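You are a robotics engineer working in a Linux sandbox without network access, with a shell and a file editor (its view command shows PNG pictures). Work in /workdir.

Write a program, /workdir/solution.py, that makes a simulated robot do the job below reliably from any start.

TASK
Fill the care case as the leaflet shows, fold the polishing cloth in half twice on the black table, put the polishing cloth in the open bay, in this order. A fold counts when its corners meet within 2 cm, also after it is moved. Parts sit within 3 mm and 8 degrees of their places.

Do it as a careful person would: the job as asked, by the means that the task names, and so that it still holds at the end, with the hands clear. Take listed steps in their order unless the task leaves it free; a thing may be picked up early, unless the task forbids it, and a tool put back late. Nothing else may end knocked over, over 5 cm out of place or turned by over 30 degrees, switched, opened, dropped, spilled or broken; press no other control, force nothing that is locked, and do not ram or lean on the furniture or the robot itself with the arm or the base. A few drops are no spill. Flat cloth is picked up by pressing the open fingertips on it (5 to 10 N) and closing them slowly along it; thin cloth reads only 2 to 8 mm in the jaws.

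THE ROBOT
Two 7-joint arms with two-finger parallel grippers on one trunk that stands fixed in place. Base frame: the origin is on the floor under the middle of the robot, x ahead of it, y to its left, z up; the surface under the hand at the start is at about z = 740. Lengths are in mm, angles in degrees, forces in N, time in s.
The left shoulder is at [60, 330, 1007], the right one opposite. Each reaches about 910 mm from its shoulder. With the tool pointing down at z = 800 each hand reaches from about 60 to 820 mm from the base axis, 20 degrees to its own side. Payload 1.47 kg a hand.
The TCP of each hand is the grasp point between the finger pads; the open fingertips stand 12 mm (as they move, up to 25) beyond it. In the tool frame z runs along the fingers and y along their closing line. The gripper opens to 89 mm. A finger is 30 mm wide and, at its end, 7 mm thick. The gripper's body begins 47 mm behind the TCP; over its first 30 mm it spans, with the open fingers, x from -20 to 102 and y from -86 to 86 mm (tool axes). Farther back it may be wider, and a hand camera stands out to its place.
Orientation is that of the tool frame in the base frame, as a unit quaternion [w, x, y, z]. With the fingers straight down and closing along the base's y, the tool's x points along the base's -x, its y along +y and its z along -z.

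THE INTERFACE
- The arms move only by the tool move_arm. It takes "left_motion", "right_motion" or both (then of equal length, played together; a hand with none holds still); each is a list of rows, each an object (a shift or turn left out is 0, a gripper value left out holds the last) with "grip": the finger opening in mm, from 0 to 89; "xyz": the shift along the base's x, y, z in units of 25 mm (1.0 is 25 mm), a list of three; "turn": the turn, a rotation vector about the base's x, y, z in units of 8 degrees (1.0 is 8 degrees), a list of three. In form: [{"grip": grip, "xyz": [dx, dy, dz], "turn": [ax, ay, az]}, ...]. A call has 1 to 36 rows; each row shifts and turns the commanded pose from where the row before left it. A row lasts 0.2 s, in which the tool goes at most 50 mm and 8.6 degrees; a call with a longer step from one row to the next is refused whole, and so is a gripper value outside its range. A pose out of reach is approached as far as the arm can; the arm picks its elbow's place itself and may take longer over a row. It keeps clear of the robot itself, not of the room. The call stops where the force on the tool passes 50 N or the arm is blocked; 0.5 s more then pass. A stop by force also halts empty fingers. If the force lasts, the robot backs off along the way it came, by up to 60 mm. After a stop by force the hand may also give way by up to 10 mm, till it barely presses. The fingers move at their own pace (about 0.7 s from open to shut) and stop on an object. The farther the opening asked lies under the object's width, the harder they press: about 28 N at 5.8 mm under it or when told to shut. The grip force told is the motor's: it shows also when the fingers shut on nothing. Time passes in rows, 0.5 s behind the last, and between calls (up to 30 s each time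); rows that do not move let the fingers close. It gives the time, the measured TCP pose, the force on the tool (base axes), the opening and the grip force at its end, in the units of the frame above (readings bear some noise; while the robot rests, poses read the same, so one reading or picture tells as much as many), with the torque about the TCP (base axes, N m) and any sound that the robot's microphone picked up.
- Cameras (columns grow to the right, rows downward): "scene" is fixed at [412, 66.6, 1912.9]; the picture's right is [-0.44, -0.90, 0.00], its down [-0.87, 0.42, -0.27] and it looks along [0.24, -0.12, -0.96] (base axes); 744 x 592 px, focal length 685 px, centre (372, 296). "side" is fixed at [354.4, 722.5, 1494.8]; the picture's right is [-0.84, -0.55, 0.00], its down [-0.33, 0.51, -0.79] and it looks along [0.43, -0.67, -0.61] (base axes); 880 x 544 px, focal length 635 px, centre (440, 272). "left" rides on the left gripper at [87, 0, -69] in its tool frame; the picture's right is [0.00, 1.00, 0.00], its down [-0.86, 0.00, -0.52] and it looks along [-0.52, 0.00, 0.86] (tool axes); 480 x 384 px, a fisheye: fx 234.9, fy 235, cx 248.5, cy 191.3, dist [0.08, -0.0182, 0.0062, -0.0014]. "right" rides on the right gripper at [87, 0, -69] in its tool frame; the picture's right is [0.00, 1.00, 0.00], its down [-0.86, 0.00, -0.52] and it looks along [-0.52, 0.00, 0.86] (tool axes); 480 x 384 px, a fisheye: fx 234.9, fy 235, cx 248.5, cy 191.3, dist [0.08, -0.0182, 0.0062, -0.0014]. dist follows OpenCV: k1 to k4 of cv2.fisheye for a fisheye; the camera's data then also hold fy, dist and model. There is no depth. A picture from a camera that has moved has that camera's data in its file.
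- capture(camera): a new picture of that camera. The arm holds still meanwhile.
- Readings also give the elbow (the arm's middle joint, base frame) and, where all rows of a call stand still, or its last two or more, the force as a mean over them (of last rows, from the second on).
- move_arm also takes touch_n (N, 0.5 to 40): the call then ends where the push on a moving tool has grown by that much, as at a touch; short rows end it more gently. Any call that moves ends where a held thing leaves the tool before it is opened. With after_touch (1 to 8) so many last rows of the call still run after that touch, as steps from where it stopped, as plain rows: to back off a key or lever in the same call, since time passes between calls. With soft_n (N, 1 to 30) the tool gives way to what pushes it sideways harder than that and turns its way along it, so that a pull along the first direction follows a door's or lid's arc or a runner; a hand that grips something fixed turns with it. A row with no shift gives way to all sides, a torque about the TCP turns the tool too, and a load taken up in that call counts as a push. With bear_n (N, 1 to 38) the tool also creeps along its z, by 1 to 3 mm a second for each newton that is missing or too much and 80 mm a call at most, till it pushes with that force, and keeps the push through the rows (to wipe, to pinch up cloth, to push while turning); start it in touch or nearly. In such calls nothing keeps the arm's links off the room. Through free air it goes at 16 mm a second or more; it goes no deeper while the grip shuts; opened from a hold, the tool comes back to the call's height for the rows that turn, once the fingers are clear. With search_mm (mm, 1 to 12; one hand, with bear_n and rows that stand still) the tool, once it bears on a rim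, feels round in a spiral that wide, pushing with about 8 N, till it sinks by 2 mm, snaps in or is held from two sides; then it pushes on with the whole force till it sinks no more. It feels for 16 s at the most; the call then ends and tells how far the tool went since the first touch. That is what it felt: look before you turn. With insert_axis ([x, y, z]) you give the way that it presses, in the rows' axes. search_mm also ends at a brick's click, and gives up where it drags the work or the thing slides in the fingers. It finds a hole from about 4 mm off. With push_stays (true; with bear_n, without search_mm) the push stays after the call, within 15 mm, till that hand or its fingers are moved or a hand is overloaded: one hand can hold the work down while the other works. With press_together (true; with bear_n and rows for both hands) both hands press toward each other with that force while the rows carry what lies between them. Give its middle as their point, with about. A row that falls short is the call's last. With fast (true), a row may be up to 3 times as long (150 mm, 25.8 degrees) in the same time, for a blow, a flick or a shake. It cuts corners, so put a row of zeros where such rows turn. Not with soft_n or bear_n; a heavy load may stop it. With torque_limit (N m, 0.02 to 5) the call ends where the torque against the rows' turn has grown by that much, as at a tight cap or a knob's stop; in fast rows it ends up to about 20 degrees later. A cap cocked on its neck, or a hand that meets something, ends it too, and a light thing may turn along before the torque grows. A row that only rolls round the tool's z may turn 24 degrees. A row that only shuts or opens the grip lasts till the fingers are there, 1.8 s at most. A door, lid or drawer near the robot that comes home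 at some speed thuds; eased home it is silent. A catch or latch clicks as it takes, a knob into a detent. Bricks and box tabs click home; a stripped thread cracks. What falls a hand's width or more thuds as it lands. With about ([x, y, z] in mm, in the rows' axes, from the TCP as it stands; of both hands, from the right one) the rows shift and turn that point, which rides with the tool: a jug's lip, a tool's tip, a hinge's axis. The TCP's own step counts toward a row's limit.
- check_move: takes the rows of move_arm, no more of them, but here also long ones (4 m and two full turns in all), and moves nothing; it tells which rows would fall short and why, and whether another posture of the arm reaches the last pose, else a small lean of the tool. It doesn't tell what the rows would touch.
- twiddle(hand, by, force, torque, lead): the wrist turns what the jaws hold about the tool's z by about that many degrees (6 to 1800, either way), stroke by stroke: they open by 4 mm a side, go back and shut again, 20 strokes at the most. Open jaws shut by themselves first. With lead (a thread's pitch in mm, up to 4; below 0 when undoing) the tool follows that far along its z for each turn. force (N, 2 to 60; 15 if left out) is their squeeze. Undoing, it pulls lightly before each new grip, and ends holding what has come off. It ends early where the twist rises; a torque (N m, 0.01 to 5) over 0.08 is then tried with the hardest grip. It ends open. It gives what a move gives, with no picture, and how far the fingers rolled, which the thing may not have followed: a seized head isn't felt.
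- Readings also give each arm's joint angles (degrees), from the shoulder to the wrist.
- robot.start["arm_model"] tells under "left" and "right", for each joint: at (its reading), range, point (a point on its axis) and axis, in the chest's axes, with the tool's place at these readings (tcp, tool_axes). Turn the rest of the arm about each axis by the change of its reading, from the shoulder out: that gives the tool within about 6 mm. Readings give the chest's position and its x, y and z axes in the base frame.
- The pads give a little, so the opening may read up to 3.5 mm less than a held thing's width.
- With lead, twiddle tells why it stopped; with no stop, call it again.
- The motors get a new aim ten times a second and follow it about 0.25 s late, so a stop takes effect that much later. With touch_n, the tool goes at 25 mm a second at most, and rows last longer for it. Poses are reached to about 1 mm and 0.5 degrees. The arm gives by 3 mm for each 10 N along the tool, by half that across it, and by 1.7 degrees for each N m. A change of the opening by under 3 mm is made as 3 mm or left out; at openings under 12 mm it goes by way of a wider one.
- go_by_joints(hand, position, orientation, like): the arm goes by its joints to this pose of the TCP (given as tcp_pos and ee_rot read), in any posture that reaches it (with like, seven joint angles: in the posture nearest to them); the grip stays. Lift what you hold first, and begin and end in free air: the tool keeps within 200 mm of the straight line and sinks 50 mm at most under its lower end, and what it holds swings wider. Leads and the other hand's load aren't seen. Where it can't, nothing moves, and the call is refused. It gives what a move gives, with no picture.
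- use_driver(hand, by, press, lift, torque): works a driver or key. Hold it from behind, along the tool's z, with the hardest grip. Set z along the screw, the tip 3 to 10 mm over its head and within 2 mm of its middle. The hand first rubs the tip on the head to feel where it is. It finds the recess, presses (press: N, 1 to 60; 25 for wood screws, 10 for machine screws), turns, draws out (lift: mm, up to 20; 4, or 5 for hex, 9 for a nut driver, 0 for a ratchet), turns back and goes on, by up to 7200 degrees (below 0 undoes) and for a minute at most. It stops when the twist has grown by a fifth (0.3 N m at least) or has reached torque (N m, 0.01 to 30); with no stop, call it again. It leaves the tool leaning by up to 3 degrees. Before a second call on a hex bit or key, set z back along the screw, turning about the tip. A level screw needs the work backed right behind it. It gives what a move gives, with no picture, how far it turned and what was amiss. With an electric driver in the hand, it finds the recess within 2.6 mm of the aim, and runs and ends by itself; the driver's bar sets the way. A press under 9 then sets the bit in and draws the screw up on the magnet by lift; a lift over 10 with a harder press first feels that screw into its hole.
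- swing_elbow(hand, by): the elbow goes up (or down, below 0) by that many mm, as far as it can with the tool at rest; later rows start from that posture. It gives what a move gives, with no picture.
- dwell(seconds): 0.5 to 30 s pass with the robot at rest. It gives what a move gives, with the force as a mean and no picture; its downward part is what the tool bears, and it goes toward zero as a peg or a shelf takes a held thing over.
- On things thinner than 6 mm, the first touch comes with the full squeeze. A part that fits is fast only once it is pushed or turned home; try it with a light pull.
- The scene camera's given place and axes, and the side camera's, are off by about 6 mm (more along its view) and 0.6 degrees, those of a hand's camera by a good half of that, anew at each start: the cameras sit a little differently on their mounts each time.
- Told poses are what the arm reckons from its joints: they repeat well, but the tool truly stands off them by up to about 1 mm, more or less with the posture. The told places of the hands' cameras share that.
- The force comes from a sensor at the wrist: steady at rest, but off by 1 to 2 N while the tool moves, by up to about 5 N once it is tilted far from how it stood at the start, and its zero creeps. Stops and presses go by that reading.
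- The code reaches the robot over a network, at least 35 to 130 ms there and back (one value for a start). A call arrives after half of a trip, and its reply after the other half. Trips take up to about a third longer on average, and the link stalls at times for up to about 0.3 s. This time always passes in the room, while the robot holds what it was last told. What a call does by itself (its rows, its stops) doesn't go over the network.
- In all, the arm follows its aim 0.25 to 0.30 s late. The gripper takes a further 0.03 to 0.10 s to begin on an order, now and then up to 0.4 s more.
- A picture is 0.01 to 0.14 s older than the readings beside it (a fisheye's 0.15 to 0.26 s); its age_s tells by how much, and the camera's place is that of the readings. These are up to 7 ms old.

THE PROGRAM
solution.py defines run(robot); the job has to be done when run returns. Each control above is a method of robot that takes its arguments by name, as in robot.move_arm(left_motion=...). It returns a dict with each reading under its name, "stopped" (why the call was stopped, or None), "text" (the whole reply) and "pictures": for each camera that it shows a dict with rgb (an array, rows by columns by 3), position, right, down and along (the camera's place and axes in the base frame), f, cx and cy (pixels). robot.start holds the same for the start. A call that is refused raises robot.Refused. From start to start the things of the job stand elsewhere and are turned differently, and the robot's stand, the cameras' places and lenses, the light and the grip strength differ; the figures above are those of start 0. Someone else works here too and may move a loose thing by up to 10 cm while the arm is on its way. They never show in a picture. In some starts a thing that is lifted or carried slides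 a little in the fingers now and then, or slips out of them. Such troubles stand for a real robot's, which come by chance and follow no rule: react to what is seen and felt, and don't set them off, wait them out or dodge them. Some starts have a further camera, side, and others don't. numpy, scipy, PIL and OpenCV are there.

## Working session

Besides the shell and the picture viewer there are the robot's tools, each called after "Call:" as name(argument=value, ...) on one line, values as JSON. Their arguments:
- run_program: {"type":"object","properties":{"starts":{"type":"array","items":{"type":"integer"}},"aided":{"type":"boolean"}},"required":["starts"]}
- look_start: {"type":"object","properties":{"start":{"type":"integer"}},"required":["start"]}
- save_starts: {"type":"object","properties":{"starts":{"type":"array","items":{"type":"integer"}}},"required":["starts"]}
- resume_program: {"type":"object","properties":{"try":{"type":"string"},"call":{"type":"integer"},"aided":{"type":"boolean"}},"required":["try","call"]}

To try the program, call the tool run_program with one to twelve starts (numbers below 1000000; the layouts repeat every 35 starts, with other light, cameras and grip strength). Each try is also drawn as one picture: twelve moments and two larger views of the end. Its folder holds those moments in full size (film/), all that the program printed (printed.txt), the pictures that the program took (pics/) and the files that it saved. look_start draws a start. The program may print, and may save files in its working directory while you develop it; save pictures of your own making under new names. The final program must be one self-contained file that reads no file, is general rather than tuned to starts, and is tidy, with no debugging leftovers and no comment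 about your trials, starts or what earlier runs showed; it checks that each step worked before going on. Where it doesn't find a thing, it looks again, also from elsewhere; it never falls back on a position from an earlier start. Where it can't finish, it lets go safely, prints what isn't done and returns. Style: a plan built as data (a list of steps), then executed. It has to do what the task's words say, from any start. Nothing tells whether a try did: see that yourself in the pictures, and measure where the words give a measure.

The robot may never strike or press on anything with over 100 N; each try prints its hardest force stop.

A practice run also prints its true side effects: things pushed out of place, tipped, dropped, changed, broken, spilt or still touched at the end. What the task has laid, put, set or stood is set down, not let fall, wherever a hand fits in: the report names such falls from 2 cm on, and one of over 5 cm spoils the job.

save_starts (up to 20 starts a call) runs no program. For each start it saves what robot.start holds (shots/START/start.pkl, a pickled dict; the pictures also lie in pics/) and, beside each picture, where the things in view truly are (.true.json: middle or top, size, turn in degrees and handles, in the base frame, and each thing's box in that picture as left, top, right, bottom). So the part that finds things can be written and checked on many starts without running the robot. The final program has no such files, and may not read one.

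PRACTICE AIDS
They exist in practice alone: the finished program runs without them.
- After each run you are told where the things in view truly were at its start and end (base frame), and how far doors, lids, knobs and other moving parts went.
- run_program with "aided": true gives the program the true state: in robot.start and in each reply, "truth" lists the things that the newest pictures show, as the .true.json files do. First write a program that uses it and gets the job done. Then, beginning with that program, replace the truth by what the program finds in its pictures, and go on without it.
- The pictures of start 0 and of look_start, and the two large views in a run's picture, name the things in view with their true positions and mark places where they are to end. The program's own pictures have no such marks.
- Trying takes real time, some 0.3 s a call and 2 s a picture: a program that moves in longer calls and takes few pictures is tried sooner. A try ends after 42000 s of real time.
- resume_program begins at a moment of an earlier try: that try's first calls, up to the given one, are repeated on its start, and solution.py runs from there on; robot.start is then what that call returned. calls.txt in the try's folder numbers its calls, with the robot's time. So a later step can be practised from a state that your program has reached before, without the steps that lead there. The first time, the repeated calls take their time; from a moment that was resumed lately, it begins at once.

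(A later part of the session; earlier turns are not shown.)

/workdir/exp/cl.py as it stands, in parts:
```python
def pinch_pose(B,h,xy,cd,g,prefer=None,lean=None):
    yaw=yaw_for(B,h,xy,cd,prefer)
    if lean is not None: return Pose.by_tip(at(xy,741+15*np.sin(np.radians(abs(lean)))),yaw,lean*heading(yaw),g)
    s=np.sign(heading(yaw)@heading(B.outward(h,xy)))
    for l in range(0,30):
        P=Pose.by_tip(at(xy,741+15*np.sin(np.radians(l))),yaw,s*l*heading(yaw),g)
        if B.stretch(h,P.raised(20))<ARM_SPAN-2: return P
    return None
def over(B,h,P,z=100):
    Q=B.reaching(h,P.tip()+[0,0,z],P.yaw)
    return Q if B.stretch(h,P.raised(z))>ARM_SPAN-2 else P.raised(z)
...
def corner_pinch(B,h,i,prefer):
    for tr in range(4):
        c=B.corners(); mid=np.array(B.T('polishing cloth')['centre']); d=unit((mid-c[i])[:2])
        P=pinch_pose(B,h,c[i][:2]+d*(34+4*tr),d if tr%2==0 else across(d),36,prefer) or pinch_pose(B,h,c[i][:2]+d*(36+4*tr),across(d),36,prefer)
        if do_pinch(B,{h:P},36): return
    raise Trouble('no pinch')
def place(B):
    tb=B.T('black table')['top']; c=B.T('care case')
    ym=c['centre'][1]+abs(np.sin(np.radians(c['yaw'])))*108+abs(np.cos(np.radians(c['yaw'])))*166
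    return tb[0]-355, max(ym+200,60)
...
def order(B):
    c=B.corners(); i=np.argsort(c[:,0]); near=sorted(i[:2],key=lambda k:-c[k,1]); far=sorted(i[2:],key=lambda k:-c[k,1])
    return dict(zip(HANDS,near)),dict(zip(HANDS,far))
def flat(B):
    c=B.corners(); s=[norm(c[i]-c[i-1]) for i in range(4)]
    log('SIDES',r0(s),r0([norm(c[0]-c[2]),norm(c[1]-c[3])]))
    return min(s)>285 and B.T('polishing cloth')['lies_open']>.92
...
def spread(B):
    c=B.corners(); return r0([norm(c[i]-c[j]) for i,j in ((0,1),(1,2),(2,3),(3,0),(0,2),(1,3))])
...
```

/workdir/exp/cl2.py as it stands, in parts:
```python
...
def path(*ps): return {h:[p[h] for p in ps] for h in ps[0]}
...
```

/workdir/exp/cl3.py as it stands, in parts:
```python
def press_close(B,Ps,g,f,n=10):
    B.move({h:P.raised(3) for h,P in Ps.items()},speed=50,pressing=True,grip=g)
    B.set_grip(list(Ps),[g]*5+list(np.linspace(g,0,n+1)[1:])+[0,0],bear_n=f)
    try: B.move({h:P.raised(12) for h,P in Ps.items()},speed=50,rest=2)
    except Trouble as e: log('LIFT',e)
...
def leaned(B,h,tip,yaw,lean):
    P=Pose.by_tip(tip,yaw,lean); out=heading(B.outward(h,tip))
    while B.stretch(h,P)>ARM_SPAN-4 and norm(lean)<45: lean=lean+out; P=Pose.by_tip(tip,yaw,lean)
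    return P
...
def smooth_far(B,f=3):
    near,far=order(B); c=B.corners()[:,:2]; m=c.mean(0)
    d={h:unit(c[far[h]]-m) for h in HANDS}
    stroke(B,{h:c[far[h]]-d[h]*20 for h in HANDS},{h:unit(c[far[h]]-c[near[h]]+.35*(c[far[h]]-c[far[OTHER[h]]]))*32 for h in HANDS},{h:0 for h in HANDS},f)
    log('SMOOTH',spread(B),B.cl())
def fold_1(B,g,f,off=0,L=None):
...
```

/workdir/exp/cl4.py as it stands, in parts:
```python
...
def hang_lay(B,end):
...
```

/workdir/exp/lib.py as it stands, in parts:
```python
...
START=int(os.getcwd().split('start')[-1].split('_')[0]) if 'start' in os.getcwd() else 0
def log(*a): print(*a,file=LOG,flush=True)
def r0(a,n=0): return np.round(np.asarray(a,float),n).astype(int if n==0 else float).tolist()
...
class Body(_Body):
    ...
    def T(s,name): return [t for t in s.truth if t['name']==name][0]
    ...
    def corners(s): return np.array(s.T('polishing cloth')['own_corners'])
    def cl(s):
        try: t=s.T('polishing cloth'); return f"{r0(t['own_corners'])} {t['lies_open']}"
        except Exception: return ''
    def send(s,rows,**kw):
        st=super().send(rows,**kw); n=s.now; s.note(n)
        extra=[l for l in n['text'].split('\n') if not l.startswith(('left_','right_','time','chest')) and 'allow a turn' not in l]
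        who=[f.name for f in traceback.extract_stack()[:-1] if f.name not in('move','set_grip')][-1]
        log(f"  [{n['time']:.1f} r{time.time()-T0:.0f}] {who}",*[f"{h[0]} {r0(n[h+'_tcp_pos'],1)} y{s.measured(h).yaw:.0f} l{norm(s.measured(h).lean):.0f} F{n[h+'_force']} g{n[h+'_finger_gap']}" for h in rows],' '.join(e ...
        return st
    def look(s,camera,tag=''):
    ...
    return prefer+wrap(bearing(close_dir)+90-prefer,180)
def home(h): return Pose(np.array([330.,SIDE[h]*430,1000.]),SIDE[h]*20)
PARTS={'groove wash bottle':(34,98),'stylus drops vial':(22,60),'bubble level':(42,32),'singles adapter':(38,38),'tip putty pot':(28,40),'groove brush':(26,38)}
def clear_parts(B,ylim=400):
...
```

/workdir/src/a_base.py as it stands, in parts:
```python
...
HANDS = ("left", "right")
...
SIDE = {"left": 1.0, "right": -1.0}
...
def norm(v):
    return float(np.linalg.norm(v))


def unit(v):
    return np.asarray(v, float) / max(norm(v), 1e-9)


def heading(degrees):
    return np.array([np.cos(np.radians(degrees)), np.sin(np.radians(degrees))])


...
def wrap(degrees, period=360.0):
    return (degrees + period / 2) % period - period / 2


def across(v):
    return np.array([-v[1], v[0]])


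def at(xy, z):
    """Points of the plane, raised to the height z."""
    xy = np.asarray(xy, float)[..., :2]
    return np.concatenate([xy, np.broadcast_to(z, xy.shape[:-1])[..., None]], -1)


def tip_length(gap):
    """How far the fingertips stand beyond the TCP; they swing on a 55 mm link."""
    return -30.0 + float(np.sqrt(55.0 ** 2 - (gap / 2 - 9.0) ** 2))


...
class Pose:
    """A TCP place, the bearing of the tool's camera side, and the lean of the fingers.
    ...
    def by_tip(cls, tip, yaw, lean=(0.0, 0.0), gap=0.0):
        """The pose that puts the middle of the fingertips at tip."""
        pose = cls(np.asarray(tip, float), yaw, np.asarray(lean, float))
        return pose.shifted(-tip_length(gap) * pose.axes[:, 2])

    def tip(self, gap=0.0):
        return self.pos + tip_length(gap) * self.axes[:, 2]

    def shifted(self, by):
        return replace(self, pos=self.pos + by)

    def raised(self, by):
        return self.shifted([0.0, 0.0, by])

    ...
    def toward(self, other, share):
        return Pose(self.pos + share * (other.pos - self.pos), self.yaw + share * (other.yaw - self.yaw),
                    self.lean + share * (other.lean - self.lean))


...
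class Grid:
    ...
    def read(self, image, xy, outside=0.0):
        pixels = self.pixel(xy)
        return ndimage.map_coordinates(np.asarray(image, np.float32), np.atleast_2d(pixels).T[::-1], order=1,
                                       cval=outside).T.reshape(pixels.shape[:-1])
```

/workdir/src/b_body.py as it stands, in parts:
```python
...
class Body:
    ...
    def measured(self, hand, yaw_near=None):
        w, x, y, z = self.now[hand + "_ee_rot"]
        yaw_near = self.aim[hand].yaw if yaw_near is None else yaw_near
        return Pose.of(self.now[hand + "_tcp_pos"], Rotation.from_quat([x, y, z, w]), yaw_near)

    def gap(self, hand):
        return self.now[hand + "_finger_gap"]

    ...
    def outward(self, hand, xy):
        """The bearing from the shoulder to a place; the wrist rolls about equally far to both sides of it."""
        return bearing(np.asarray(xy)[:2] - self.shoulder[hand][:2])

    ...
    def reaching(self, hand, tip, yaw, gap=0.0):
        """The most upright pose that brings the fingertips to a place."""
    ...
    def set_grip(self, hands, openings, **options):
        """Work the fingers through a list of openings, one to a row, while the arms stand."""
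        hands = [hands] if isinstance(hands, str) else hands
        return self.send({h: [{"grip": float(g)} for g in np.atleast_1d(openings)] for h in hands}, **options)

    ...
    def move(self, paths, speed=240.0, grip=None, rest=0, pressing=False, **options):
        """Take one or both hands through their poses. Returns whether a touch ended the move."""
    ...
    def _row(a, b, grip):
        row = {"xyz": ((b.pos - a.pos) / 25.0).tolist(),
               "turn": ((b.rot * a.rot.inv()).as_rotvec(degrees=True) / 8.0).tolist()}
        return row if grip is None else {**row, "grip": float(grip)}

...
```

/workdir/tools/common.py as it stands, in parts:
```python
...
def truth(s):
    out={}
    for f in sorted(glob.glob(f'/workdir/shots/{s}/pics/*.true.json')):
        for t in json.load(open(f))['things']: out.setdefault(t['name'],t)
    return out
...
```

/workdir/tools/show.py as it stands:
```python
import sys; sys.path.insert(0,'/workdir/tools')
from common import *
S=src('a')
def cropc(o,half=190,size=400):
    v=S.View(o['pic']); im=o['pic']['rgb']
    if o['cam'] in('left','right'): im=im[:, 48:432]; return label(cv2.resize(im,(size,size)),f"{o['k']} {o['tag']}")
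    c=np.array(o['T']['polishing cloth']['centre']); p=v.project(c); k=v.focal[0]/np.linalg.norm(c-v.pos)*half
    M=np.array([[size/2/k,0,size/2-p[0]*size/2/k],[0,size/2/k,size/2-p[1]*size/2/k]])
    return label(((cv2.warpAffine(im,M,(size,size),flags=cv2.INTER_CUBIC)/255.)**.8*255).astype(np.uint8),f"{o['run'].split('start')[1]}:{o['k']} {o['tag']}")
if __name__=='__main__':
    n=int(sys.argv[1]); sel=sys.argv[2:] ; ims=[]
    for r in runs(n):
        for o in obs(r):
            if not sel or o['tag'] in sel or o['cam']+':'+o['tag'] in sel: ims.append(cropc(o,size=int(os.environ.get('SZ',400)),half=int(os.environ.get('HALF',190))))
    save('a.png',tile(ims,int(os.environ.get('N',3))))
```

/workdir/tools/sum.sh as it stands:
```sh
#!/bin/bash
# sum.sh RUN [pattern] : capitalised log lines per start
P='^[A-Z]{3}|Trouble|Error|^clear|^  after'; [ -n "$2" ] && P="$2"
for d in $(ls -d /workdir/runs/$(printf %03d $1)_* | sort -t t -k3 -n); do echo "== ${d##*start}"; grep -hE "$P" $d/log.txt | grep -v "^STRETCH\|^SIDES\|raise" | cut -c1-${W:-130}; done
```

View /workdir/view/a.png

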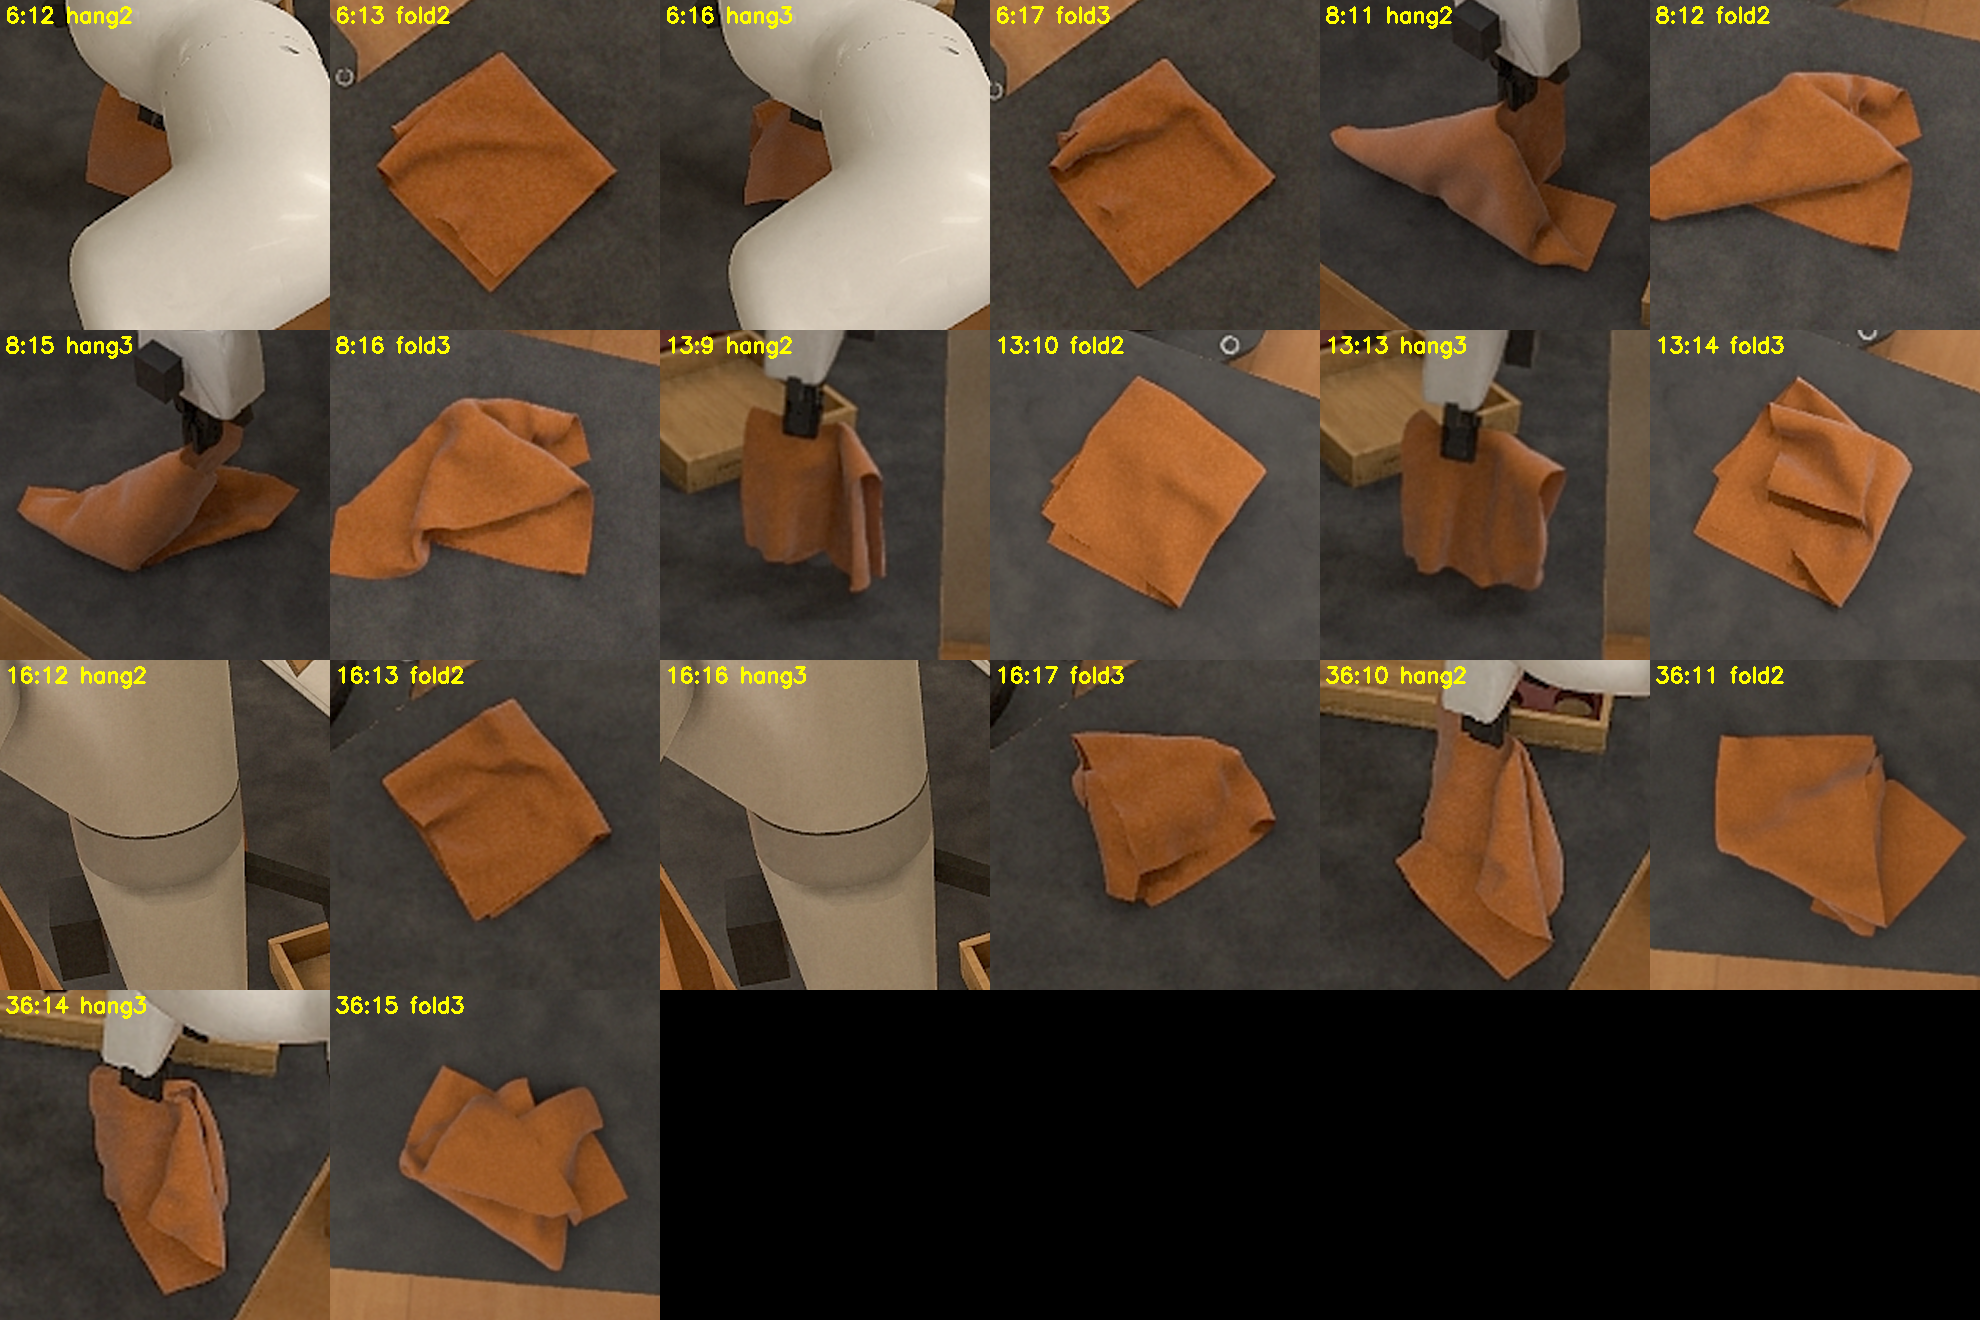

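```bash
cd /workdir; python3 - <<'E'
import re
s=open('exp/lib.py').read()
s=s.replace("g{n[h+'_finger_gap']}\" for h in rows]","g{n[h+'_finger_gap']} J{r0(n[h+'_joint angles'])}\".replace(', ',',') for h in rows]")
s=s.replace("def home(h): return Pose(np.array([330.,SIDE[h]*430,1000.]),SIDE[h]*20)","def home(h): return Pose(np.array([400.,SIDE[h]*450,960.]),SIDE[h]*20)")
open('exp/lib.py','w').write(s)
E
cat > exp/cl5.py <<'E'
def go_home(B,hs=HANDS):
    B.move({h:[over(B,h,B.aim[h],max(900-B.aim[h].pos[2],1)),home(h)] for h in hs},speed=240)
def slide(B,h,P,Q,g=89,f=4,n=None):
    B.move({h:[over(B,h,P,70),P.raised(14)]},grip=g,speed=240)
    B.move({h:P.raised(5)},speed=50,pressing=True)
    n=n or int(max(norm(Q.pos-P.pos)/12,abs(Q.yaw-P.yaw)/5,2))
    ps=[P.toward(Q,t) for t in np.linspace(0,1,n+1)]
    B.send({h:[{}]*4+[B._row(a,b,None) for a,b in itertools.pairwise(ps)]+[{}]},bear_n=f)
    B.aim[h]=B.measured(h,Q.yaw)
    B.move({h:over(B,h,B.aim[h],60)},speed=150)
def turn_cloth(B,near,far,X,Y):
    c=B.corners()[:,:2]; L=(c[near['left']]+c[far['left']])/2; R=(c[near['right']]+c[far['right']])/2
    v=unit(L-R); u=-across(v); m=(L+R)/2-u*76
    P=pinch_pose(B,'left',m,v,89,0)
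    Q=Pose.by_tip(at([X,Y],741),-90,gap=89)
    slide(B,'left',P,Q)
    go_home(B,['left']); B.look('scene','turned')
    log('TURNED',spread(B),B.cl())
def lay2(B,tips,yaws,d,hang,start,drop,lean,tag):
    def both(s,z,l=0): return {h:leaned(B,h,at(tips[h]+d*(s+start),740+z),yaws[h],-d*l) for h in tips}
    B.move(path(both(-start,hang+25),both(-25,hang+30)),speed=120,rest=3); B.look('side','hang'+tag)
    log('HANG',[B.gap(h) for h in tips],r0(740+hang+30-B.corners()[:,2]),spread(B))
    B.move(path(both(0,hang),both(80,55,lean/2),both(135,20,lean),both(drop,14,lean)),speed=120)
    B.set_grip(list(tips),[26])
    B.move(path(both(drop+25,16,lean),both(drop+45,45,lean),both(drop+45,90,0)),speed=120)
    go_home(B,list(tips)); B.look('scene','fold'+tag)
def fold_2b(B,near,far,g,f,lean=35,half=62,mid=74):
    c=B.corners()[:,:2]; L=(c[near['left']]+c[far['left']])/2; R=(c[near['right']]+c[far['right']])/2
    u=unit(L-R)*np.sign((L-R)[0]); v=across(u); p=(L+R)/2
    p=p+v*mid*np.sign((np.array(B.T('polishing cloth')['centre'][:2])-p)@v)
    Ps={h:pinch_pose(B,h,p+SIDE[h]*v*half,u,g,SIDE[h]*80) for h in HANDS}
    B.move({h:[over(B,h,P,70),P.raised(25)] for h,P in Ps.items()},grip=g,speed=240)
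    for h in HANDS: B.look(h,'hover2')
    press_close(B,Ps,g,f); e=B.corners()[:,:2]
    log('PINCH2',g,f,[B.gap(h) for h in HANDS],r0([(e[k]-p)@u for k in (near['left'],far['left'],near['right'],far['right'])]))
    x0=B.T('black table')['top'][0]-355
    lay2(B,{h:Ps[h].tip(g)[:2] for h in HANDS},{h:Ps[h].yaw for h in HANDS},-u,125,p[0]-max(x0+230,570),160,lean,'2')
    log('FOLD2',spread(B),B.cl(),B.T('polishing cloth')['top_z'])
def grip_rows(gs):
    return [{'grip':float(b),'xyz':[0,0,(tip_length(b)-tip_length(a))/25]} for a,b in itertools.pairwise(gs)]
def carry2(B,h,q,cd,g,f,by,fo=6,tag='3',drag=None):
    P=pinch_pose(B,h,q,cd,g,0)
    B.move({h:[over(B,h,P,70),P.raised(25)]},grip=g,speed=240); B.look(h,'hover'+tag)
    B.move({h:P.raised(8)},speed=50,pressing=True)
    B.send({h:[{}]*5+grip_rows(np.linspace(g,0,13))+[{},{}]},bear_n=f); B.aim[h]=B.measured(h)
    Z=Pose.by_tip(P.tip(g),P.yaw,P.lean)
    B.move({h:[Z.raised(25),Z.raised(110)]},speed=100,rest=2); B.look('side','hang'+tag)
    log('HELD',g,f,B.gap(h),r0(B.corners()[:,2]-850),spread(B))
    Z=Z.shifted(at(by,0))
    if drag is None: B.move({h:[Z.raised(110),Z.raised(8)]},speed=100,pressing=True)
    else: B.move({h:[Z.shifted(at(-drag*1.2,110)),Z.shifted(at(-drag*1.2,70)),Z.shifted(at(-drag*.2,14)),Z.raised(8)]},speed=100,pressing=True)
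    B.look('side','down'+tag)
    B.send({h:[{}]*5+grip_rows(np.linspace(6,g,15))+[{}]},bear_n=fo); B.aim[h]=B.measured(h)
    B.move({h:over(B,h,B.aim[h],60)},speed=150)
    go_home(B,[h]); B.look('scene','fold'+tag)
    log('CARRY',spread(B),B.cl(),B.T('polishing cloth')['top_z'])
E
cat > exp/e8.py <<'E'
def experiment(B):
    B.look('scene')
    for i in range(2):
        smooth_far(B)
        if B.T('polishing cloth')['lies_open']>=.99: break
    near,far=fold_1(B,76,10)
    x0,Y=place(B)
    turn_cloth(B,near,far,max(x0+175,480),Y-40)
    fold_2b(B,near,far,78,10)
    m=np.array(B.T('polishing cloth')['centre'][:2])
    carry2(B,'left',m,heading(90),88,12,[20,0])
E
./build.sh src/a_base.py src/b_body.py exp/lib.py exp/cl.py exp/cl2.py exp/cl4.py exp/cl3.py exp/cl5.py exp/e8.py; ls runs | tr '\n' ' '; sed -n 30,48p runs/006_start136/calls.txt | cut -c1-100
python3 - <<'E'
import sys; sys.path.insert(0,'/workdir/tools')
from common import *
for s in range(35):
    t=truth(s); c=t['care case']; tb=t['black table']['top']; a=np.radians(c['yaw'])
    print(s,'x0',tb[0]-355,'cy',tb[1],'case',c['centre'][:2],c['yaw'],'ymax',round(c['centre'][1]+abs(np.sin(a))*108+abs(np.cos(a))*166),'bay',t['open bay']['top'][:2],'cloth',t['polishing cloth']['centre'][:2])
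E
```

```text
003_start0 004_start1 004_start13 004_start22 004_start27 005_start0 005_start1 005_start15 005_start22 005_start28 005_start3 005_start4 005_start9 006_start1 006_start101 006_start106 006_start109 006_start136 006_start31 006_start36 006_start39 006_start4 006_start66 006_start71 006_start74 007_start136 008_start136 009_start1 009_start101 009_start106 009_start109 009_start136 009_start31 009_start36 009_start39 009_start4 009_start66 009_start71 009_start74 010_start1 010_start106 010_start109 010_start22 010_start26 010_start27 010_start3 010_start36 010_start39 010_start4 010_start71 010_start74 011_start136 012_start1 012_start13 012_start16 012_start20 012_start22 012_start23 012_start36 012_start39 012_start4 012_start6 012_start71 012_start8 30 60.7 s move_arm
31 63.7 s move_arm
32 66.3 s move_arm
33 67.5 s move_arm
34 75.0 s move_arm
35 76.4 s move_arm
36 79.0 s move_arm
37 81.5 s move_arm
38 81.5 s capture
39 85.4 s move_arm
40 86.6 s move_arm
41 89.3 s move_arm
42 89.4 s capture
43 92.1 s move_arm
44 93.3 s move_arm
45 100.3 s move_arm
46 101.6 s move_arm
47 104.2 s move_arm
48 105.4 s move_arm
0 x0 445.0 cy -70.0 case [758.0, -396.0] 158.0 ymax -202 bay [781.0, -339.0] cloth [684.0, 67.0]
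1 x0 395.0 cy -20.0 case [668.0, -293.0] 107.0 ymax -141 bay [727.0, -275.0] cloth [600.0, 55.0]
2 x0 445.0 cy 30.0 case [714.0, -365.0] 110.0 ymax -207 bay [771.0, -344.0] cloth [689.0, 132.0]
3 x0 295.0 cy 80.0 case [523.0, -184.0] -2.0 ymax -14 bay [521.0, -244.0] cloth [500.0, 155.0]
4 x0 295.0 cy -70.0 case [553.0, -411.0] 54.0 ymax -226 bay [603.0, -447.0] cloth [500.0, 5.0]
5 x0 295.0 cy 30.0 case [571.0, -311.0] 137.0 ymax -116 bay [612.0, -267.0] cloth [463.0, 67.0]
6 x0 345.0 cy -70.0 case [561.0, -441.0] -163.0 ymax -251 bay [543.0, -383.0] cloth [547.0, -52.0]
7 x0 395.0 cy -20.0 case [704.0, -376.0] -173.0 ymax -198 bay [697.0, -316.0] cloth [613.0, 9.0]
8 x0 395.0 cy 80.0 case [673.0, -273.0] 19.0 ymax -81 bay [693.0, -331.0] cloth [617.0, 133.0]
9 x0 445.0 cy 30.0 case [677.0, -228.0] 2.0 ymax -58 bay [679.0, -289.0] cloth [614.0, 101.0]
10 x0 445.0 cy 30.0 case [697.0, -252.0] 40.0 ymax -55 bay [736.0, -299.0] cloth [688.0, 42.0]
11 x0 295.0 cy -120.0 case [546.0, -489.0] 49.0 ymax -299 bay [592.0, -530.0] cloth [524.0, -28.0]
12 x0 345.0 cy -70.0 case [628.0, -441.0] 173.0 ymax -263 bay [635.0, -380.0] cloth [557.0, -46.0]
13 x0 345.0 cy 30.0 case [631.0, -365.0] -139.0 ymax -169 bay [591.0, -318.0] cloth [602.0, 91.0]
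14 x0 345.0 cy -120.0 case [563.0, -368.0] -73.0 ymax -216 bay [505.0, -385.0] cloth [550.0, -45.0]
15 x0 445.0 cy -20.0 case [739.0, -316.0] -87.0 ymax -199 bay [678.0, -320.0] cloth [635.0, 50.0]
16 x0 345.0 cy -20.0 case [647.0, -325.0] -101.0 ymax -187 bay [587.0, -314.0] cloth [547.0, 35.0]
17 x0 395.0 cy 80.0 case [609.0, -255.0] -159.0 ymax -61 bay [587.0, -198.0] cloth [560.0, 131.0]
18 x0 345.0 cy 30.0 case [626.0, -256.0] -55.0 ymax -72 bay [576.0, -291.0] cloth [549.0, 130.0]
19 x0 395.0 cy -120.0 case [640.0, -454.0] -2.0 ymax -284 bay [638.0, -515.0] cloth [578.0, -32.0]
20 x0 295.0 cy -70.0 case [650.0, -338.0] -173.0 ymax -160 bay [643.0, -277.0] cloth [497.0, -10.0]
21 x0 345.0 cy -120.0 case [668.0, -547.0] 53.0 ymax -361 bay [717.0, -583.0] cloth [569.0, -120.0]
22 x0 295.0 cy -70.0 case [528.0, -340.0] 113.0 ymax -176 bay [584.0, -316.0] cloth [500.0, 5.0]
23 x0 395.0 cy -20.0 case [642.0, -293.0] 134.0 ymax -100 bay [686.0, -251.0] cloth [623.0, 68.0]
24 x0 295.0 cy 30.0 case [541.0, -327.0] 5.0 ymax -152 bay [547.0, -387.0] cloth [541.0, 145.0]
25 x0 395.0 cy 80.0 case [588.0, -273.0] -160.0 ymax -80 bay [567.0, -215.0] cloth [611.0, 134.0]
26 x0 395.0 cy -70.0 case [670.0, -384.0] -116.0 ymax -214 bay [615.0, -357.0] cloth [600.0, 5.0]
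27 x0 395.0 cy 30.0 case [667.0, -274.0] -9.0 ymax -93 bay [658.0, -335.0] cloth [600.0, 105.0]
28 x0 345.0 cy -20.0 case [576.0, -267.0] -78.0 ymax -127 bay [516.0, -280.0] cloth [573.0, 91.0]
29 x0 195.0 cy -120.0 case [455.0, -385.0] -103.0 ymax -242 bay [396.0, -371.0] cloth [374.0, -26.0]
30 x0 345.0 cy -70.0 case [574.0, -408.0] 21.0 ymax -214 bay [596.0, -465.0] cloth [559.0, -13.0]
31 x0 395.0 cy -70.0 case [632.0, -393.0] 153.0 ymax -196 bay [660.0, -339.0] cloth [600.0, 5.0]
32 x0 395.0 cy -20.0 case [673.0, -401.0] 47.0 ymax -209 bay [717.0, -442.0] cloth [565.0, -15.0]
33 x0 345.0 cy -70.0 case [603.0, -344.0] -175.0 ymax -169 bay [598.0, -283.0] cloth [521.0, -25.0]
34 x0 445.0 cy -70.0 case [657.0, -374.0] 146.0 ymax -176 bay [692.0, -324.0] cloth [647.0, 14.0]
```

Call:
resume_program(try="006_start136", call=41, aided=true)

```text
start 136: the program ran to its end; ended at 163 s after 33 calls; force stops 0; side effects: none; picture: runs/013_start136/film.png
truly, at the start (base frame, mm): care case middle [632.0, -393.0, 760.0], turned 153.0 degrees; groove wash bottle middle [508.0, 139.0, 789.0], turned 90.0 degrees; stylus drops vial middle [702.0, -60.0, 770.0], turned -84.0 degrees; bubble level middle [653.0, 209.0, 756.0], turned -126.0 degrees; singles adapter middle [500.0, 333.0, 759.0], turned 95.0 degrees; tip putty pot middle [451.0, 169.0, 760.0], turned -33.0 degrees; groove brush middle [693.0, 453.0, 759.0], turned -144.0 degrees; polishing cloth middle [600.0, 5.0, 756.0], its own corners [[579.0, 116.0, 741.0], [599.0, 19.0, 741.0], [704.0, -102.0, 741.0], [492.0, -45.0, 741.0]], 30% lying open; black table top [750.0, -70.0, 740.0], turned -90.0 degrees; open bay top [660.0, -339.0, 748.0], turned 153.0 degrees
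truly, at the end (base frame, mm): care case middle [632.0, -393.0, 760.0], turned 153.0 degrees; groove wash bottle middle [430.0, 541.0, 789.0], turned 90.0 degrees; stylus drops vial middle [499.0, 538.0, 770.0], turned -85.0 degrees; bubble level middle [561.0, 541.0, 756.0], turned -126.0 degrees; singles adapter middle [500.0, 333.0, 759.0], turned 95.0 degrees; tip putty pot middle [626.0, 541.0, 760.0], turned -33.0 degrees; groove brush middle [693.0, 453.0, 759.0], turned -144.0 degrees; polishing cloth middle [511.0, 17.0, 746.0], its own corners [[583.0, -54.0, 742.0], [586.0, -43.0, 744.0], [586.0, -57.0, 744.0], [575.0, -55.0, 741.0]], 26% lying open; black table top [750.0, -70.0, 740.0], turned -90.0 degrees; open bay top [660.0, -339.0, 748.0], turned 153.0 degrees
```

```bash
cd /workdir; W=200 tools/sum.sh 13; grep -E "slide|carry2|lay2" runs/013_start136/log.txt | cut -c1-200; SZ=400 N=4 HALF=170 python3 tools/show.py 13
```

```text
== 136
SMOOTH [293, 316, 296, 314, 435, 428] [[447, -104, 744], [451, 189, 744], [767, 190, 741], [761, -106, 743]] 0.99
PINCH1 76 10 [(3.2, [123, 129]), (2.3, [123, 122])]
HANG [3.2, 2.3] [127, 127, 128, 124]
FOLD1 [[7, 6, 1], [0, -2, 3]] 763.0
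TURNED [293, 10, 296, 3, 295, 294] [[426, -62, 741], [718, -44, 741], [721, -54, 742], [425, -61, 744]] 0.49
PINCH2 78 10 [3.6, 4.0] [117, 116, -119, -118]
HANG [3.6, 4.0] [120, 117, 114, 116] [15, 22, 35, 6, 32, 18]
<run_path>.Trouble: the left arm fell short of its aim
  [124.5 r309] slide l [517.2,44.3,766.4] y-0 l0 F[0.1,0.1,0.0] g88.8 J[166,-45,-128,109,-46,50,61]  [[593, -102, 741], [592, 187, 741], [599, 193, 742], [593, -104, 744]] 0.5
  [125.4 r314] slide l [517.3,44.4,757.7] y-0 l0 F[0.1,0.2,0.0] g88.8 J[165,-47,-128,109,-48,50,62]  [[593, -102, 741], [592, 187, 741], [599, 193, 742], [593, -104, 744]] 0.5
  [130.4 r364] slide l [568.4,19.8,753.5] y-90 l0 F[-0.8,0.6,4.1] g88.8 J[166,-63,-118,92,-61,64,-25]  [[426, -62, 741], [718, -44, 741], [721, -54, 742], [425, -61, 744]] 0.49
  [131.8 r370] slide l [568.5,20.4,812.3] y-90 l0 F[0.3,0.2,0.0] g88.8 J[164,-59,-113,92,-57,69,-27]  [[426, -62, 741], [718, -44, 741], [721, -54, 742], [425, -61, 744]] 0.49
  [156.9 r659] lay2 l [646.5,83.3,919.7] y92 l0 F[0.1,-0.8,-0.1] g3.6 J[55,46,-51,74,35,76,97] r [651.9,-40.5,919.5] y-88 l0 F[-0.2,1.0,-0.4] g4.0 J[175,-55,-121,64,-45,83,134]  [[636, -51, 775], [649
  [160.8 r711] lay2 l [447.0,75.5,774.8] y92 l35 F[0.1,-0.8,-0.3] g3.6 J[100,34,-46,145,53,-10,101] r [452.9,-48.2,773.7] y-88 l35 F[-1.5,2.1,-2.1] g4.0 J[138,-114,-92,144,-143,109,176]  [[583, -54, 7
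  [161.7 r721] lay2 l [447.5,75.0,774.7] y92 l35 F[-0.1,0.2,-0.4] g25.6 J[100,34,-46,145,53,-10,101] r [453.2,-48.9,773.8] y-88 l35 F[-1.3,1.1,-2.3] g26.0 J[138,-114,-92,144,-143,109,175]  [[583, -54,
  [162.7 r728] lay2 l [416.7,74.3,785.6] y92 l35 F[-0.4,0.1,-0.3] g25.6 J[115,34,-56,149,57,-6,102] r [433.9,-51.3,780.1] y-87 l35 F[-1.3,1.1,-2.5] g26.0 J[137,-116,-92,148,-143,112,176] right hand ou
    lay2(B,{h:Ps[h].tip(g)[:2] for h in HANDS},{h:Ps[h].yaw for h in HANDS},-u,125,p[0]-max(x0+230,570),160,lean,'2')
  File "solution.py", line 682, in lay2
```

View /workdir/view/a.png

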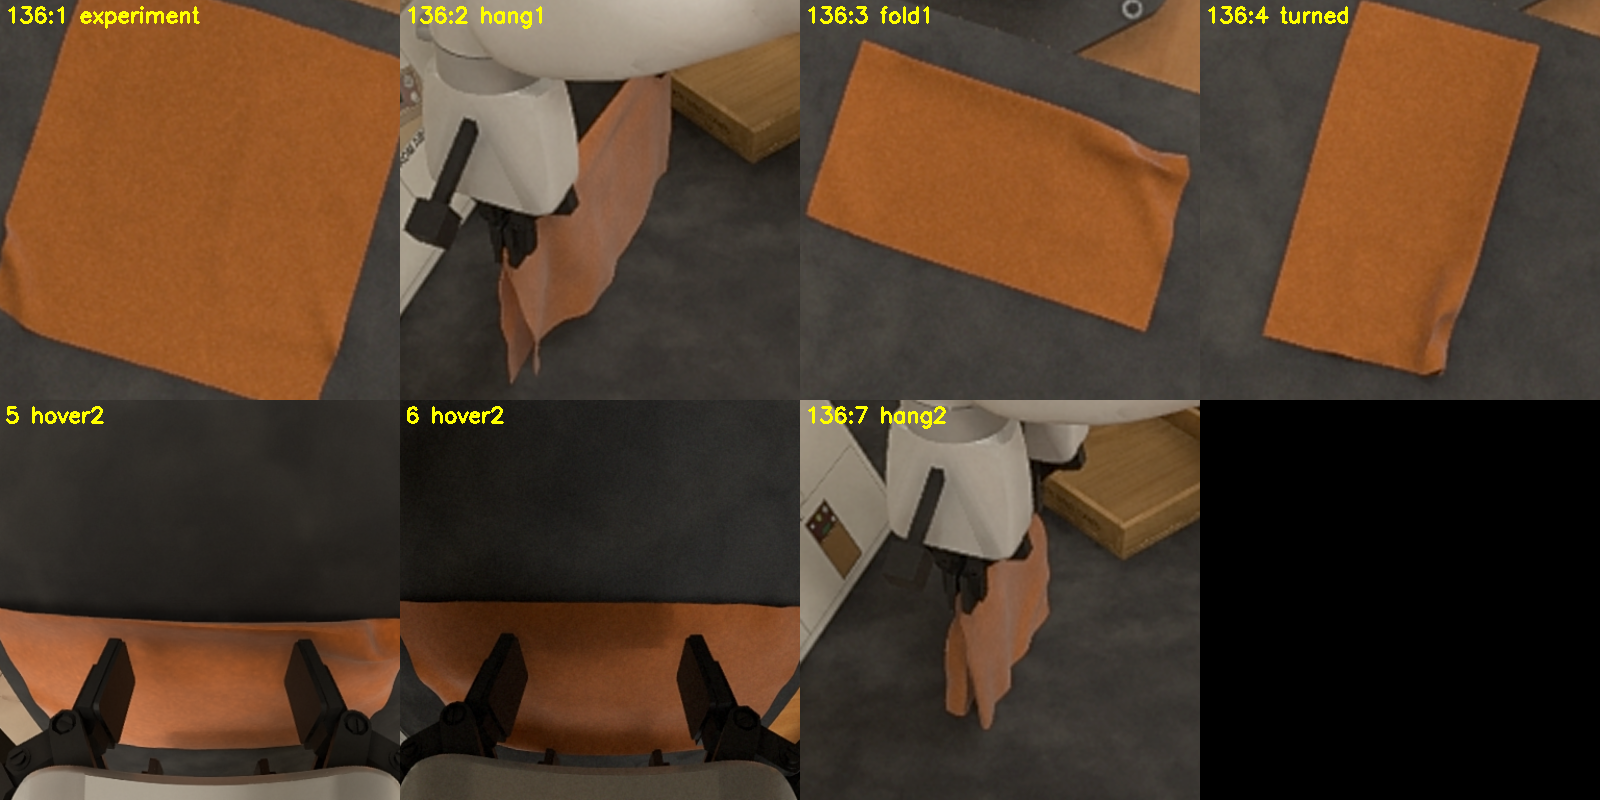

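```bash
cd /workdir; grep -E "^  \[" runs/013_start136/log.txt | sed -E 's/ F\[[^]]*\] g[0-9.]+//g; s/  \[\[.*//' | cut -c1-190
```

```text
  [92.2 r25] stroke l [723.4,171.1,778.0] y-0 l0 J[16,56,-4,65,4,60,11] r [713.4,-89.0,777.2] y-0 l0 J[22,60,-3,57,3,63,19]
  [93.1 r33] stroke l [723.7,171.2,769.1] y-0 l0 J[16,56,-4,65,4,59,11] r [712.9,-89.3,766.2] y-0 l0 J[22,61,-3,57,3,62,19]
  [95.4 r58] stroke l [753.4,178.5,766.3] y-0 l0 J[14,66,-4,48,4,66,10] r [743.5,-97.4,765.8] y-0 l0 J[20,73,-3,34,3,72,18]
  [96.8 r70] stroke l [753.1,181.2,813.8] y-0 l2 J[14,59,-4,52,4,67,10] r [742.0,-99.6,812.1] y-0 l4 J[20,61,-3,50,3,65,18]
  [99.4 r77] fold_1 l [608.7,173.4,782.4] y89 l0 J[34,35,-20,103,16,45,94] r [605.7,-89.2,783.5] y-91 l0 J[40,39,-19,96,16,48,105]
  [100.6 r83] press_close l [608.6,173.1,761.0] y89 l0 J[34,37,-20,104,17,42,94] r [605.5,-89.5,761.2] y-91 l0 J[40,41,-18,96,17,46,104]
  [106.6 r164] press_close l [611.8,172.2,767.1] y89 l1 J[34,37,-20,103,17,43,94] r [608.0,-87.9,766.1] y-91 l1 J[39,41,-18,96,17,46,104]
  [107.8 r182] press_close l [609.2,173.0,769.4] y89 l0 J[34,36,-20,104,17,43,94] r [605.2,-89.3,767.6] y-91 l0 J[40,40,-18,96,16,46,104]
  [111.4 r225] drag_lay l [671.8,172.1,933.3] y89 l0 J[30,36,-22,76,13,71,96] r [668.3,-89.7,934.9] y-91 l0 J[34,41,-20,66,14,76,105]
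  [114.9 r269] drag_lay l [457.9,174.9,771.3] y89 l35 J[81,26,-51,160,1,-26,127] r [454.6,-87.2,772.3] y-91 l35 J[100,34,-60,151,-8,-13,150]
  [116.2 r285] drag_lay l [457.8,175.0,771.3] y89 l35 J[82,26,-51,160,1,-26,127] r [454.6,-87.2,772.3] y-91 l35 J[100,34,-60,151,-8,-13,150]
  [118.7 r295] drag_lay l [426.4,175.9,853.5] y90 l0 J[132,11,-110,141,15,43,101] r [423.6,-86.5,855.6] y-91 l0 J[103,10,-70,133,13,45,116]
  [121.0 r300] drag_lay l [399.8,450.7,959.5] y20 l0 J[129,24,-152,139,13,63,-10] r [400.0,-450.3,960.5] y-20 l0 J[62,-59,-62,134,-49,86,44]
  [124.5 r309] slide l [517.2,44.3,766.4] y-0 l0 J[166,-45,-128,109,-46,50,61]
  [125.4 r314] slide l [517.3,44.4,757.7] y-0 l0 J[165,-47,-128,109,-48,50,62]
  [130.4 r364] slide l [568.4,19.8,753.5] y-90 l0 J[166,-63,-118,92,-61,64,-25]
  [131.8 r370] slide l [568.5,20.4,812.3] y-90 l0 J[164,-59,-113,92,-57,69,-27]
  [136.0 r378] go_home l [399.1,450.4,958.3] y20 l0 J[52,-46,-59,136,-39,76,34]
  [139.3 r385] fold_2b l [566.4,80.2,780.4] y92 l0 J[68,45,-49,103,42,52,92] r [571.1,-43.2,782.5] y-88 l0 J[169,-50,-129,96,-45,57,144]
  [140.6 r394] press_close l [566.7,80.4,758.6] y92 l0 J[66,47,-47,103,44,50,91] r [571.8,-43.9,761.0] y-88 l0 J[170,-52,-131,96,-47,55,145]
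  [151.6 r584] press_close l [567.4,79.1,767.2] y92 l1 J[67,46,-47,103,43,50,92] r [573.5,-40.8,767.4] y-88 l0 J[170,-51,-130,96,-47,56,145]
  [153.3 r610] press_close l [565.6,80.3,769.9] y92 l0 J[67,45,-48,103,42,51,92] r [571.4,-43.2,768.9] y-88 l0 J[169,-51,-130,97,-47,55,144]
  [156.9 r659] lay2 l [646.5,83.3,919.7] y92 l0 J[55,46,-51,74,35,76,97] r [651.9,-40.5,919.5] y-88 l0 J[175,-55,-121,64,-45,83,134]
  [160.8 r711] lay2 l [447.0,75.5,774.8] y92 l35 J[100,34,-46,145,53,-10,101] r [452.9,-48.2,773.7] y-88 l35 J[138,-114,-92,144,-143,109,176]
  [161.7 r721] lay2 l [447.5,75.0,774.7] y92 l35 J[100,34,-46,145,53,-10,101] r [453.2,-48.9,773.8] y-88 l35 J[138,-114,-92,144,-143,109,175]
  [162.7 r728] lay2 l [416.7,74.3,785.6] y92 l35 J[115,34,-56,149,57,-6,102] r [433.9,-51.3,780.1] y-87 l35 J[137,-116,-92,148,-143,112,176] right hand out of reach, approached as far as the
```

```bash
cd /workdir
cat > exp/cl6.py <<'E'
def place(B):
    tb=B.T('black table')['top']; c=B.T('care case')
    ym=c['centre'][1]+abs(np.sin(np.radians(c['yaw'])))*108+abs(np.cos(np.radians(c['yaw'])))*166
    return tb[0]-355, max(ym+190,30)
def unpinch(B,hs,g,f=5):
    B.send({h:[{}]*4+grip_rows(np.linspace(6,g,8))+[{}] for h in hs},bear_n=f)
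    for h in hs: B.aim[h]=B.measured(h)
def lay2(B,tips,yaws,d,hang,start,drop,lean,tag):
    def both(s,z,l=0): return {h:leaned(B,h,at(tips[h]+d*(s+start),740+z),yaws[h],-d*l) for h in tips}
    B.move(path(both(-start,hang+25),both(-15,hang+25)),speed=120,rest=2)
    log('HANG',[B.gap(h) for h in tips],r0(740+hang+25-B.corners()[:,2]),spread(B))
    B.move(path(both(0,hang),both(80,55,lean/2),both(125,20,lean),both(drop,12,lean)),speed=120)
    B.set_grip(list(tips),[26])
    B.move(path(both(drop+18,22,lean),both(drop+48,24,lean),both(drop+55,80,0)),speed=120)
    go_home(B,list(tips)); B.look('scene','fold'+tag)
def fold_1(B,g,f,lean):
    near,far=order(B); c=B.corners()[:,:2]
    v=unit(c[near['left']]-c[near['right']]); u=-across(v)
    L=max(norm(c[far[h]]-c[near[h]]) for h in HANDS); L=315 if norm(c[near['left']]-c[near['right']])<304 else 295
    Ps={h:pinch_pose(B,h,c[near[h]]+unit(c[far[h]]-c[near[h]])*(L/2)-SIDE[h]*v*16,u,g,SIDE[h]*80) for h in HANDS}
    B.move({h:[over(B,h,P,70),P.raised(25)] for h,P in Ps.items()},grip=g,speed=240)
    for h in HANDS: B.look(h,'hover1')
    press_close(B,Ps,g,f)
    e=B.corners()[:,:2]
    log('PINCH1',g,f,[(B.gap(h),r0([(Ps[h].pos[:2]-e[near[h]])@u,(e[far[h]]-Ps[h].pos[:2])@u])) for h in HANDS])
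    x0=B.T('black table')['top'][0]-355
    lay2(B,{h:Ps[h].tip(g)[:2] for h in HANDS},{h:Ps[h].yaw for h in HANDS},-u,135,(Ps['left'].pos[0]+Ps['right'].pos[0])/2-max(x0+230,560),165,lean,'1')
    e=B.corners()
    log('FOLD1',[r0(e[far[h]]-e[near[h]]) for h in HANDS],B.T('polishing cloth')['top_z'])
    return near,far
def press_close(B,Ps,g,f,n=10):
    B.move({h:P.raised(3) for h,P in Ps.items()},speed=50,pressing=True,grip=g)
    B.send({h:[{}]*5+grip_rows(np.linspace(g,0,n+1))+[{},{}] for h in Ps},bear_n=f)
    try: B.move({h:P.raised(20) for h,P in Ps.items()},speed=50,rest=2)
    except Trouble as e: log('LIFT',e)
def survey(B,h,xy,tag,z=1000):
    yaw=B.outward(h,xy)
    B.move({h:B.reaching(h,at(np.asarray(xy[:2])+heading(yaw)*20,z),yaw)},speed=240,grip=89); B.look(h,tag)
def to_bay(B,cd,g,f):
    h='right'; m=sq_centre(B); bay=B.T('open bay')
    P=pinch_pose(B,h,m,cd,g,0)
    B.move({h:[over(B,h,P,70),P.raised(25)]},grip=g,speed=240)
    B.move({h:P.raised(8)},speed=50,pressing=True)
    B.send({h:[{}]*5+grip_rows(np.linspace(g,0,13))+[{},{}]},bear_n=f); B.aim[h]=B.measured(h)
    Z=Pose.by_tip(P.tip(g),P.yaw,P.lean)
    B.move({h:[Z.raised(25),Z.raised(150)]},speed=100,rest=2); B.look('side','hang4')
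    log('HELD',g,f,B.gap(h),r0(B.corners()[:,2]-890),spread(B))
    yaw=P.yaw+wrap(bay['yaw']-P.yaw,90)
    Q=B.reaching(h,bay['top'],yaw)
    B.move({h:[B.reaching(h,Q.tip()+[0,0,150],yaw),Q.raised(60),Q.raised(8)]},speed=120,pressing=True)
    B.send({h:[{}]*5+grip_rows(np.linspace(6,g,15))+[{}]},bear_n=6); B.aim[h]=B.measured(h)
    B.move({h:over(B,h,B.aim[h],120)},speed=150); B.look(h,'bay')
    go_home(B,[h]); B.look('side','bay')
    log('BAY',spread(B),B.cl(),B.T('polishing cloth')['top_z'])
def sq_centre(B): return np.array(B.T('polishing cloth')['centre'][:2])
E
cat > exp/e8.py <<'E'
STARTS=[1,4,22,6,8,13,16,5,7,12,17,29]
def experiment(B):
    k=STARTS.index(START); lean=[0,15][k%2]
    B.move({h:home(h) for h in HANDS},speed=240); B.look('scene')
    B.verbose=False; clear_parts(B,380); B.verbose=True
    survey(B,'left',sq_centre(B),'heap')
    corner_pinch(B,'left',2,0)
    c=B.corners()
    B.move({'left':B.reaching('left',at(c[3][:2]+[150,170],820),B.aim['left'].yaw+45)})
    survey(B,'right',c[3],'second',900)
    corner_pinch(B,'right',3,-20)
    hang_lay(B,1); flat(B)
    survey(B,'left',sq_centre(B),'laid')
    for i in range(2):
        smooth_far(B)
        if B.T('polishing cloth')['lies_open']>=.99: break
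    go_home(B); B.look('scene','smooth')
    log('VAR',lean)
    near,far=fold_1(B,76,10,lean)
    x0,Y=place(B)
    survey(B,'left',sq_centre(B),'fold1',940)
    turn_cloth(B,near,far,max(x0+175,480),Y-40)
    fold_2b(B,near,far,78,10,lean)
    survey(B,'left',sq_centre(B),'fold2',900)
    cds=[heading(90),heading(0)]
    f=[10,10,16][k%3]
    carry2(B,'left',sq_centre(B),cds[k//2%2],88,f,[20,0])
    to_bay(B,cds[1-k//2%2],88,f)
E
./build.sh src/a_base.py src/b_body.py exp/lib.py exp/cl.py exp/cl2.py exp/cl4.py exp/cl3.py exp/cl5.py exp/cl6.py exp/e8.py; python3 -m py_compile solution.py; grep -n "speed=400\|speed=500" exp/lib.py | cut -c1-60
```

```text
52:            B.move({h:[B.reaching(h,g.tip()+[0,0,110],yaw
55:            B.move({h:[B.reaching(h,g.tip()+[0,0,110],yaw
57:        B.set_grip(h,[d+20]); B.move({h:B.reaching(h,at(B
```

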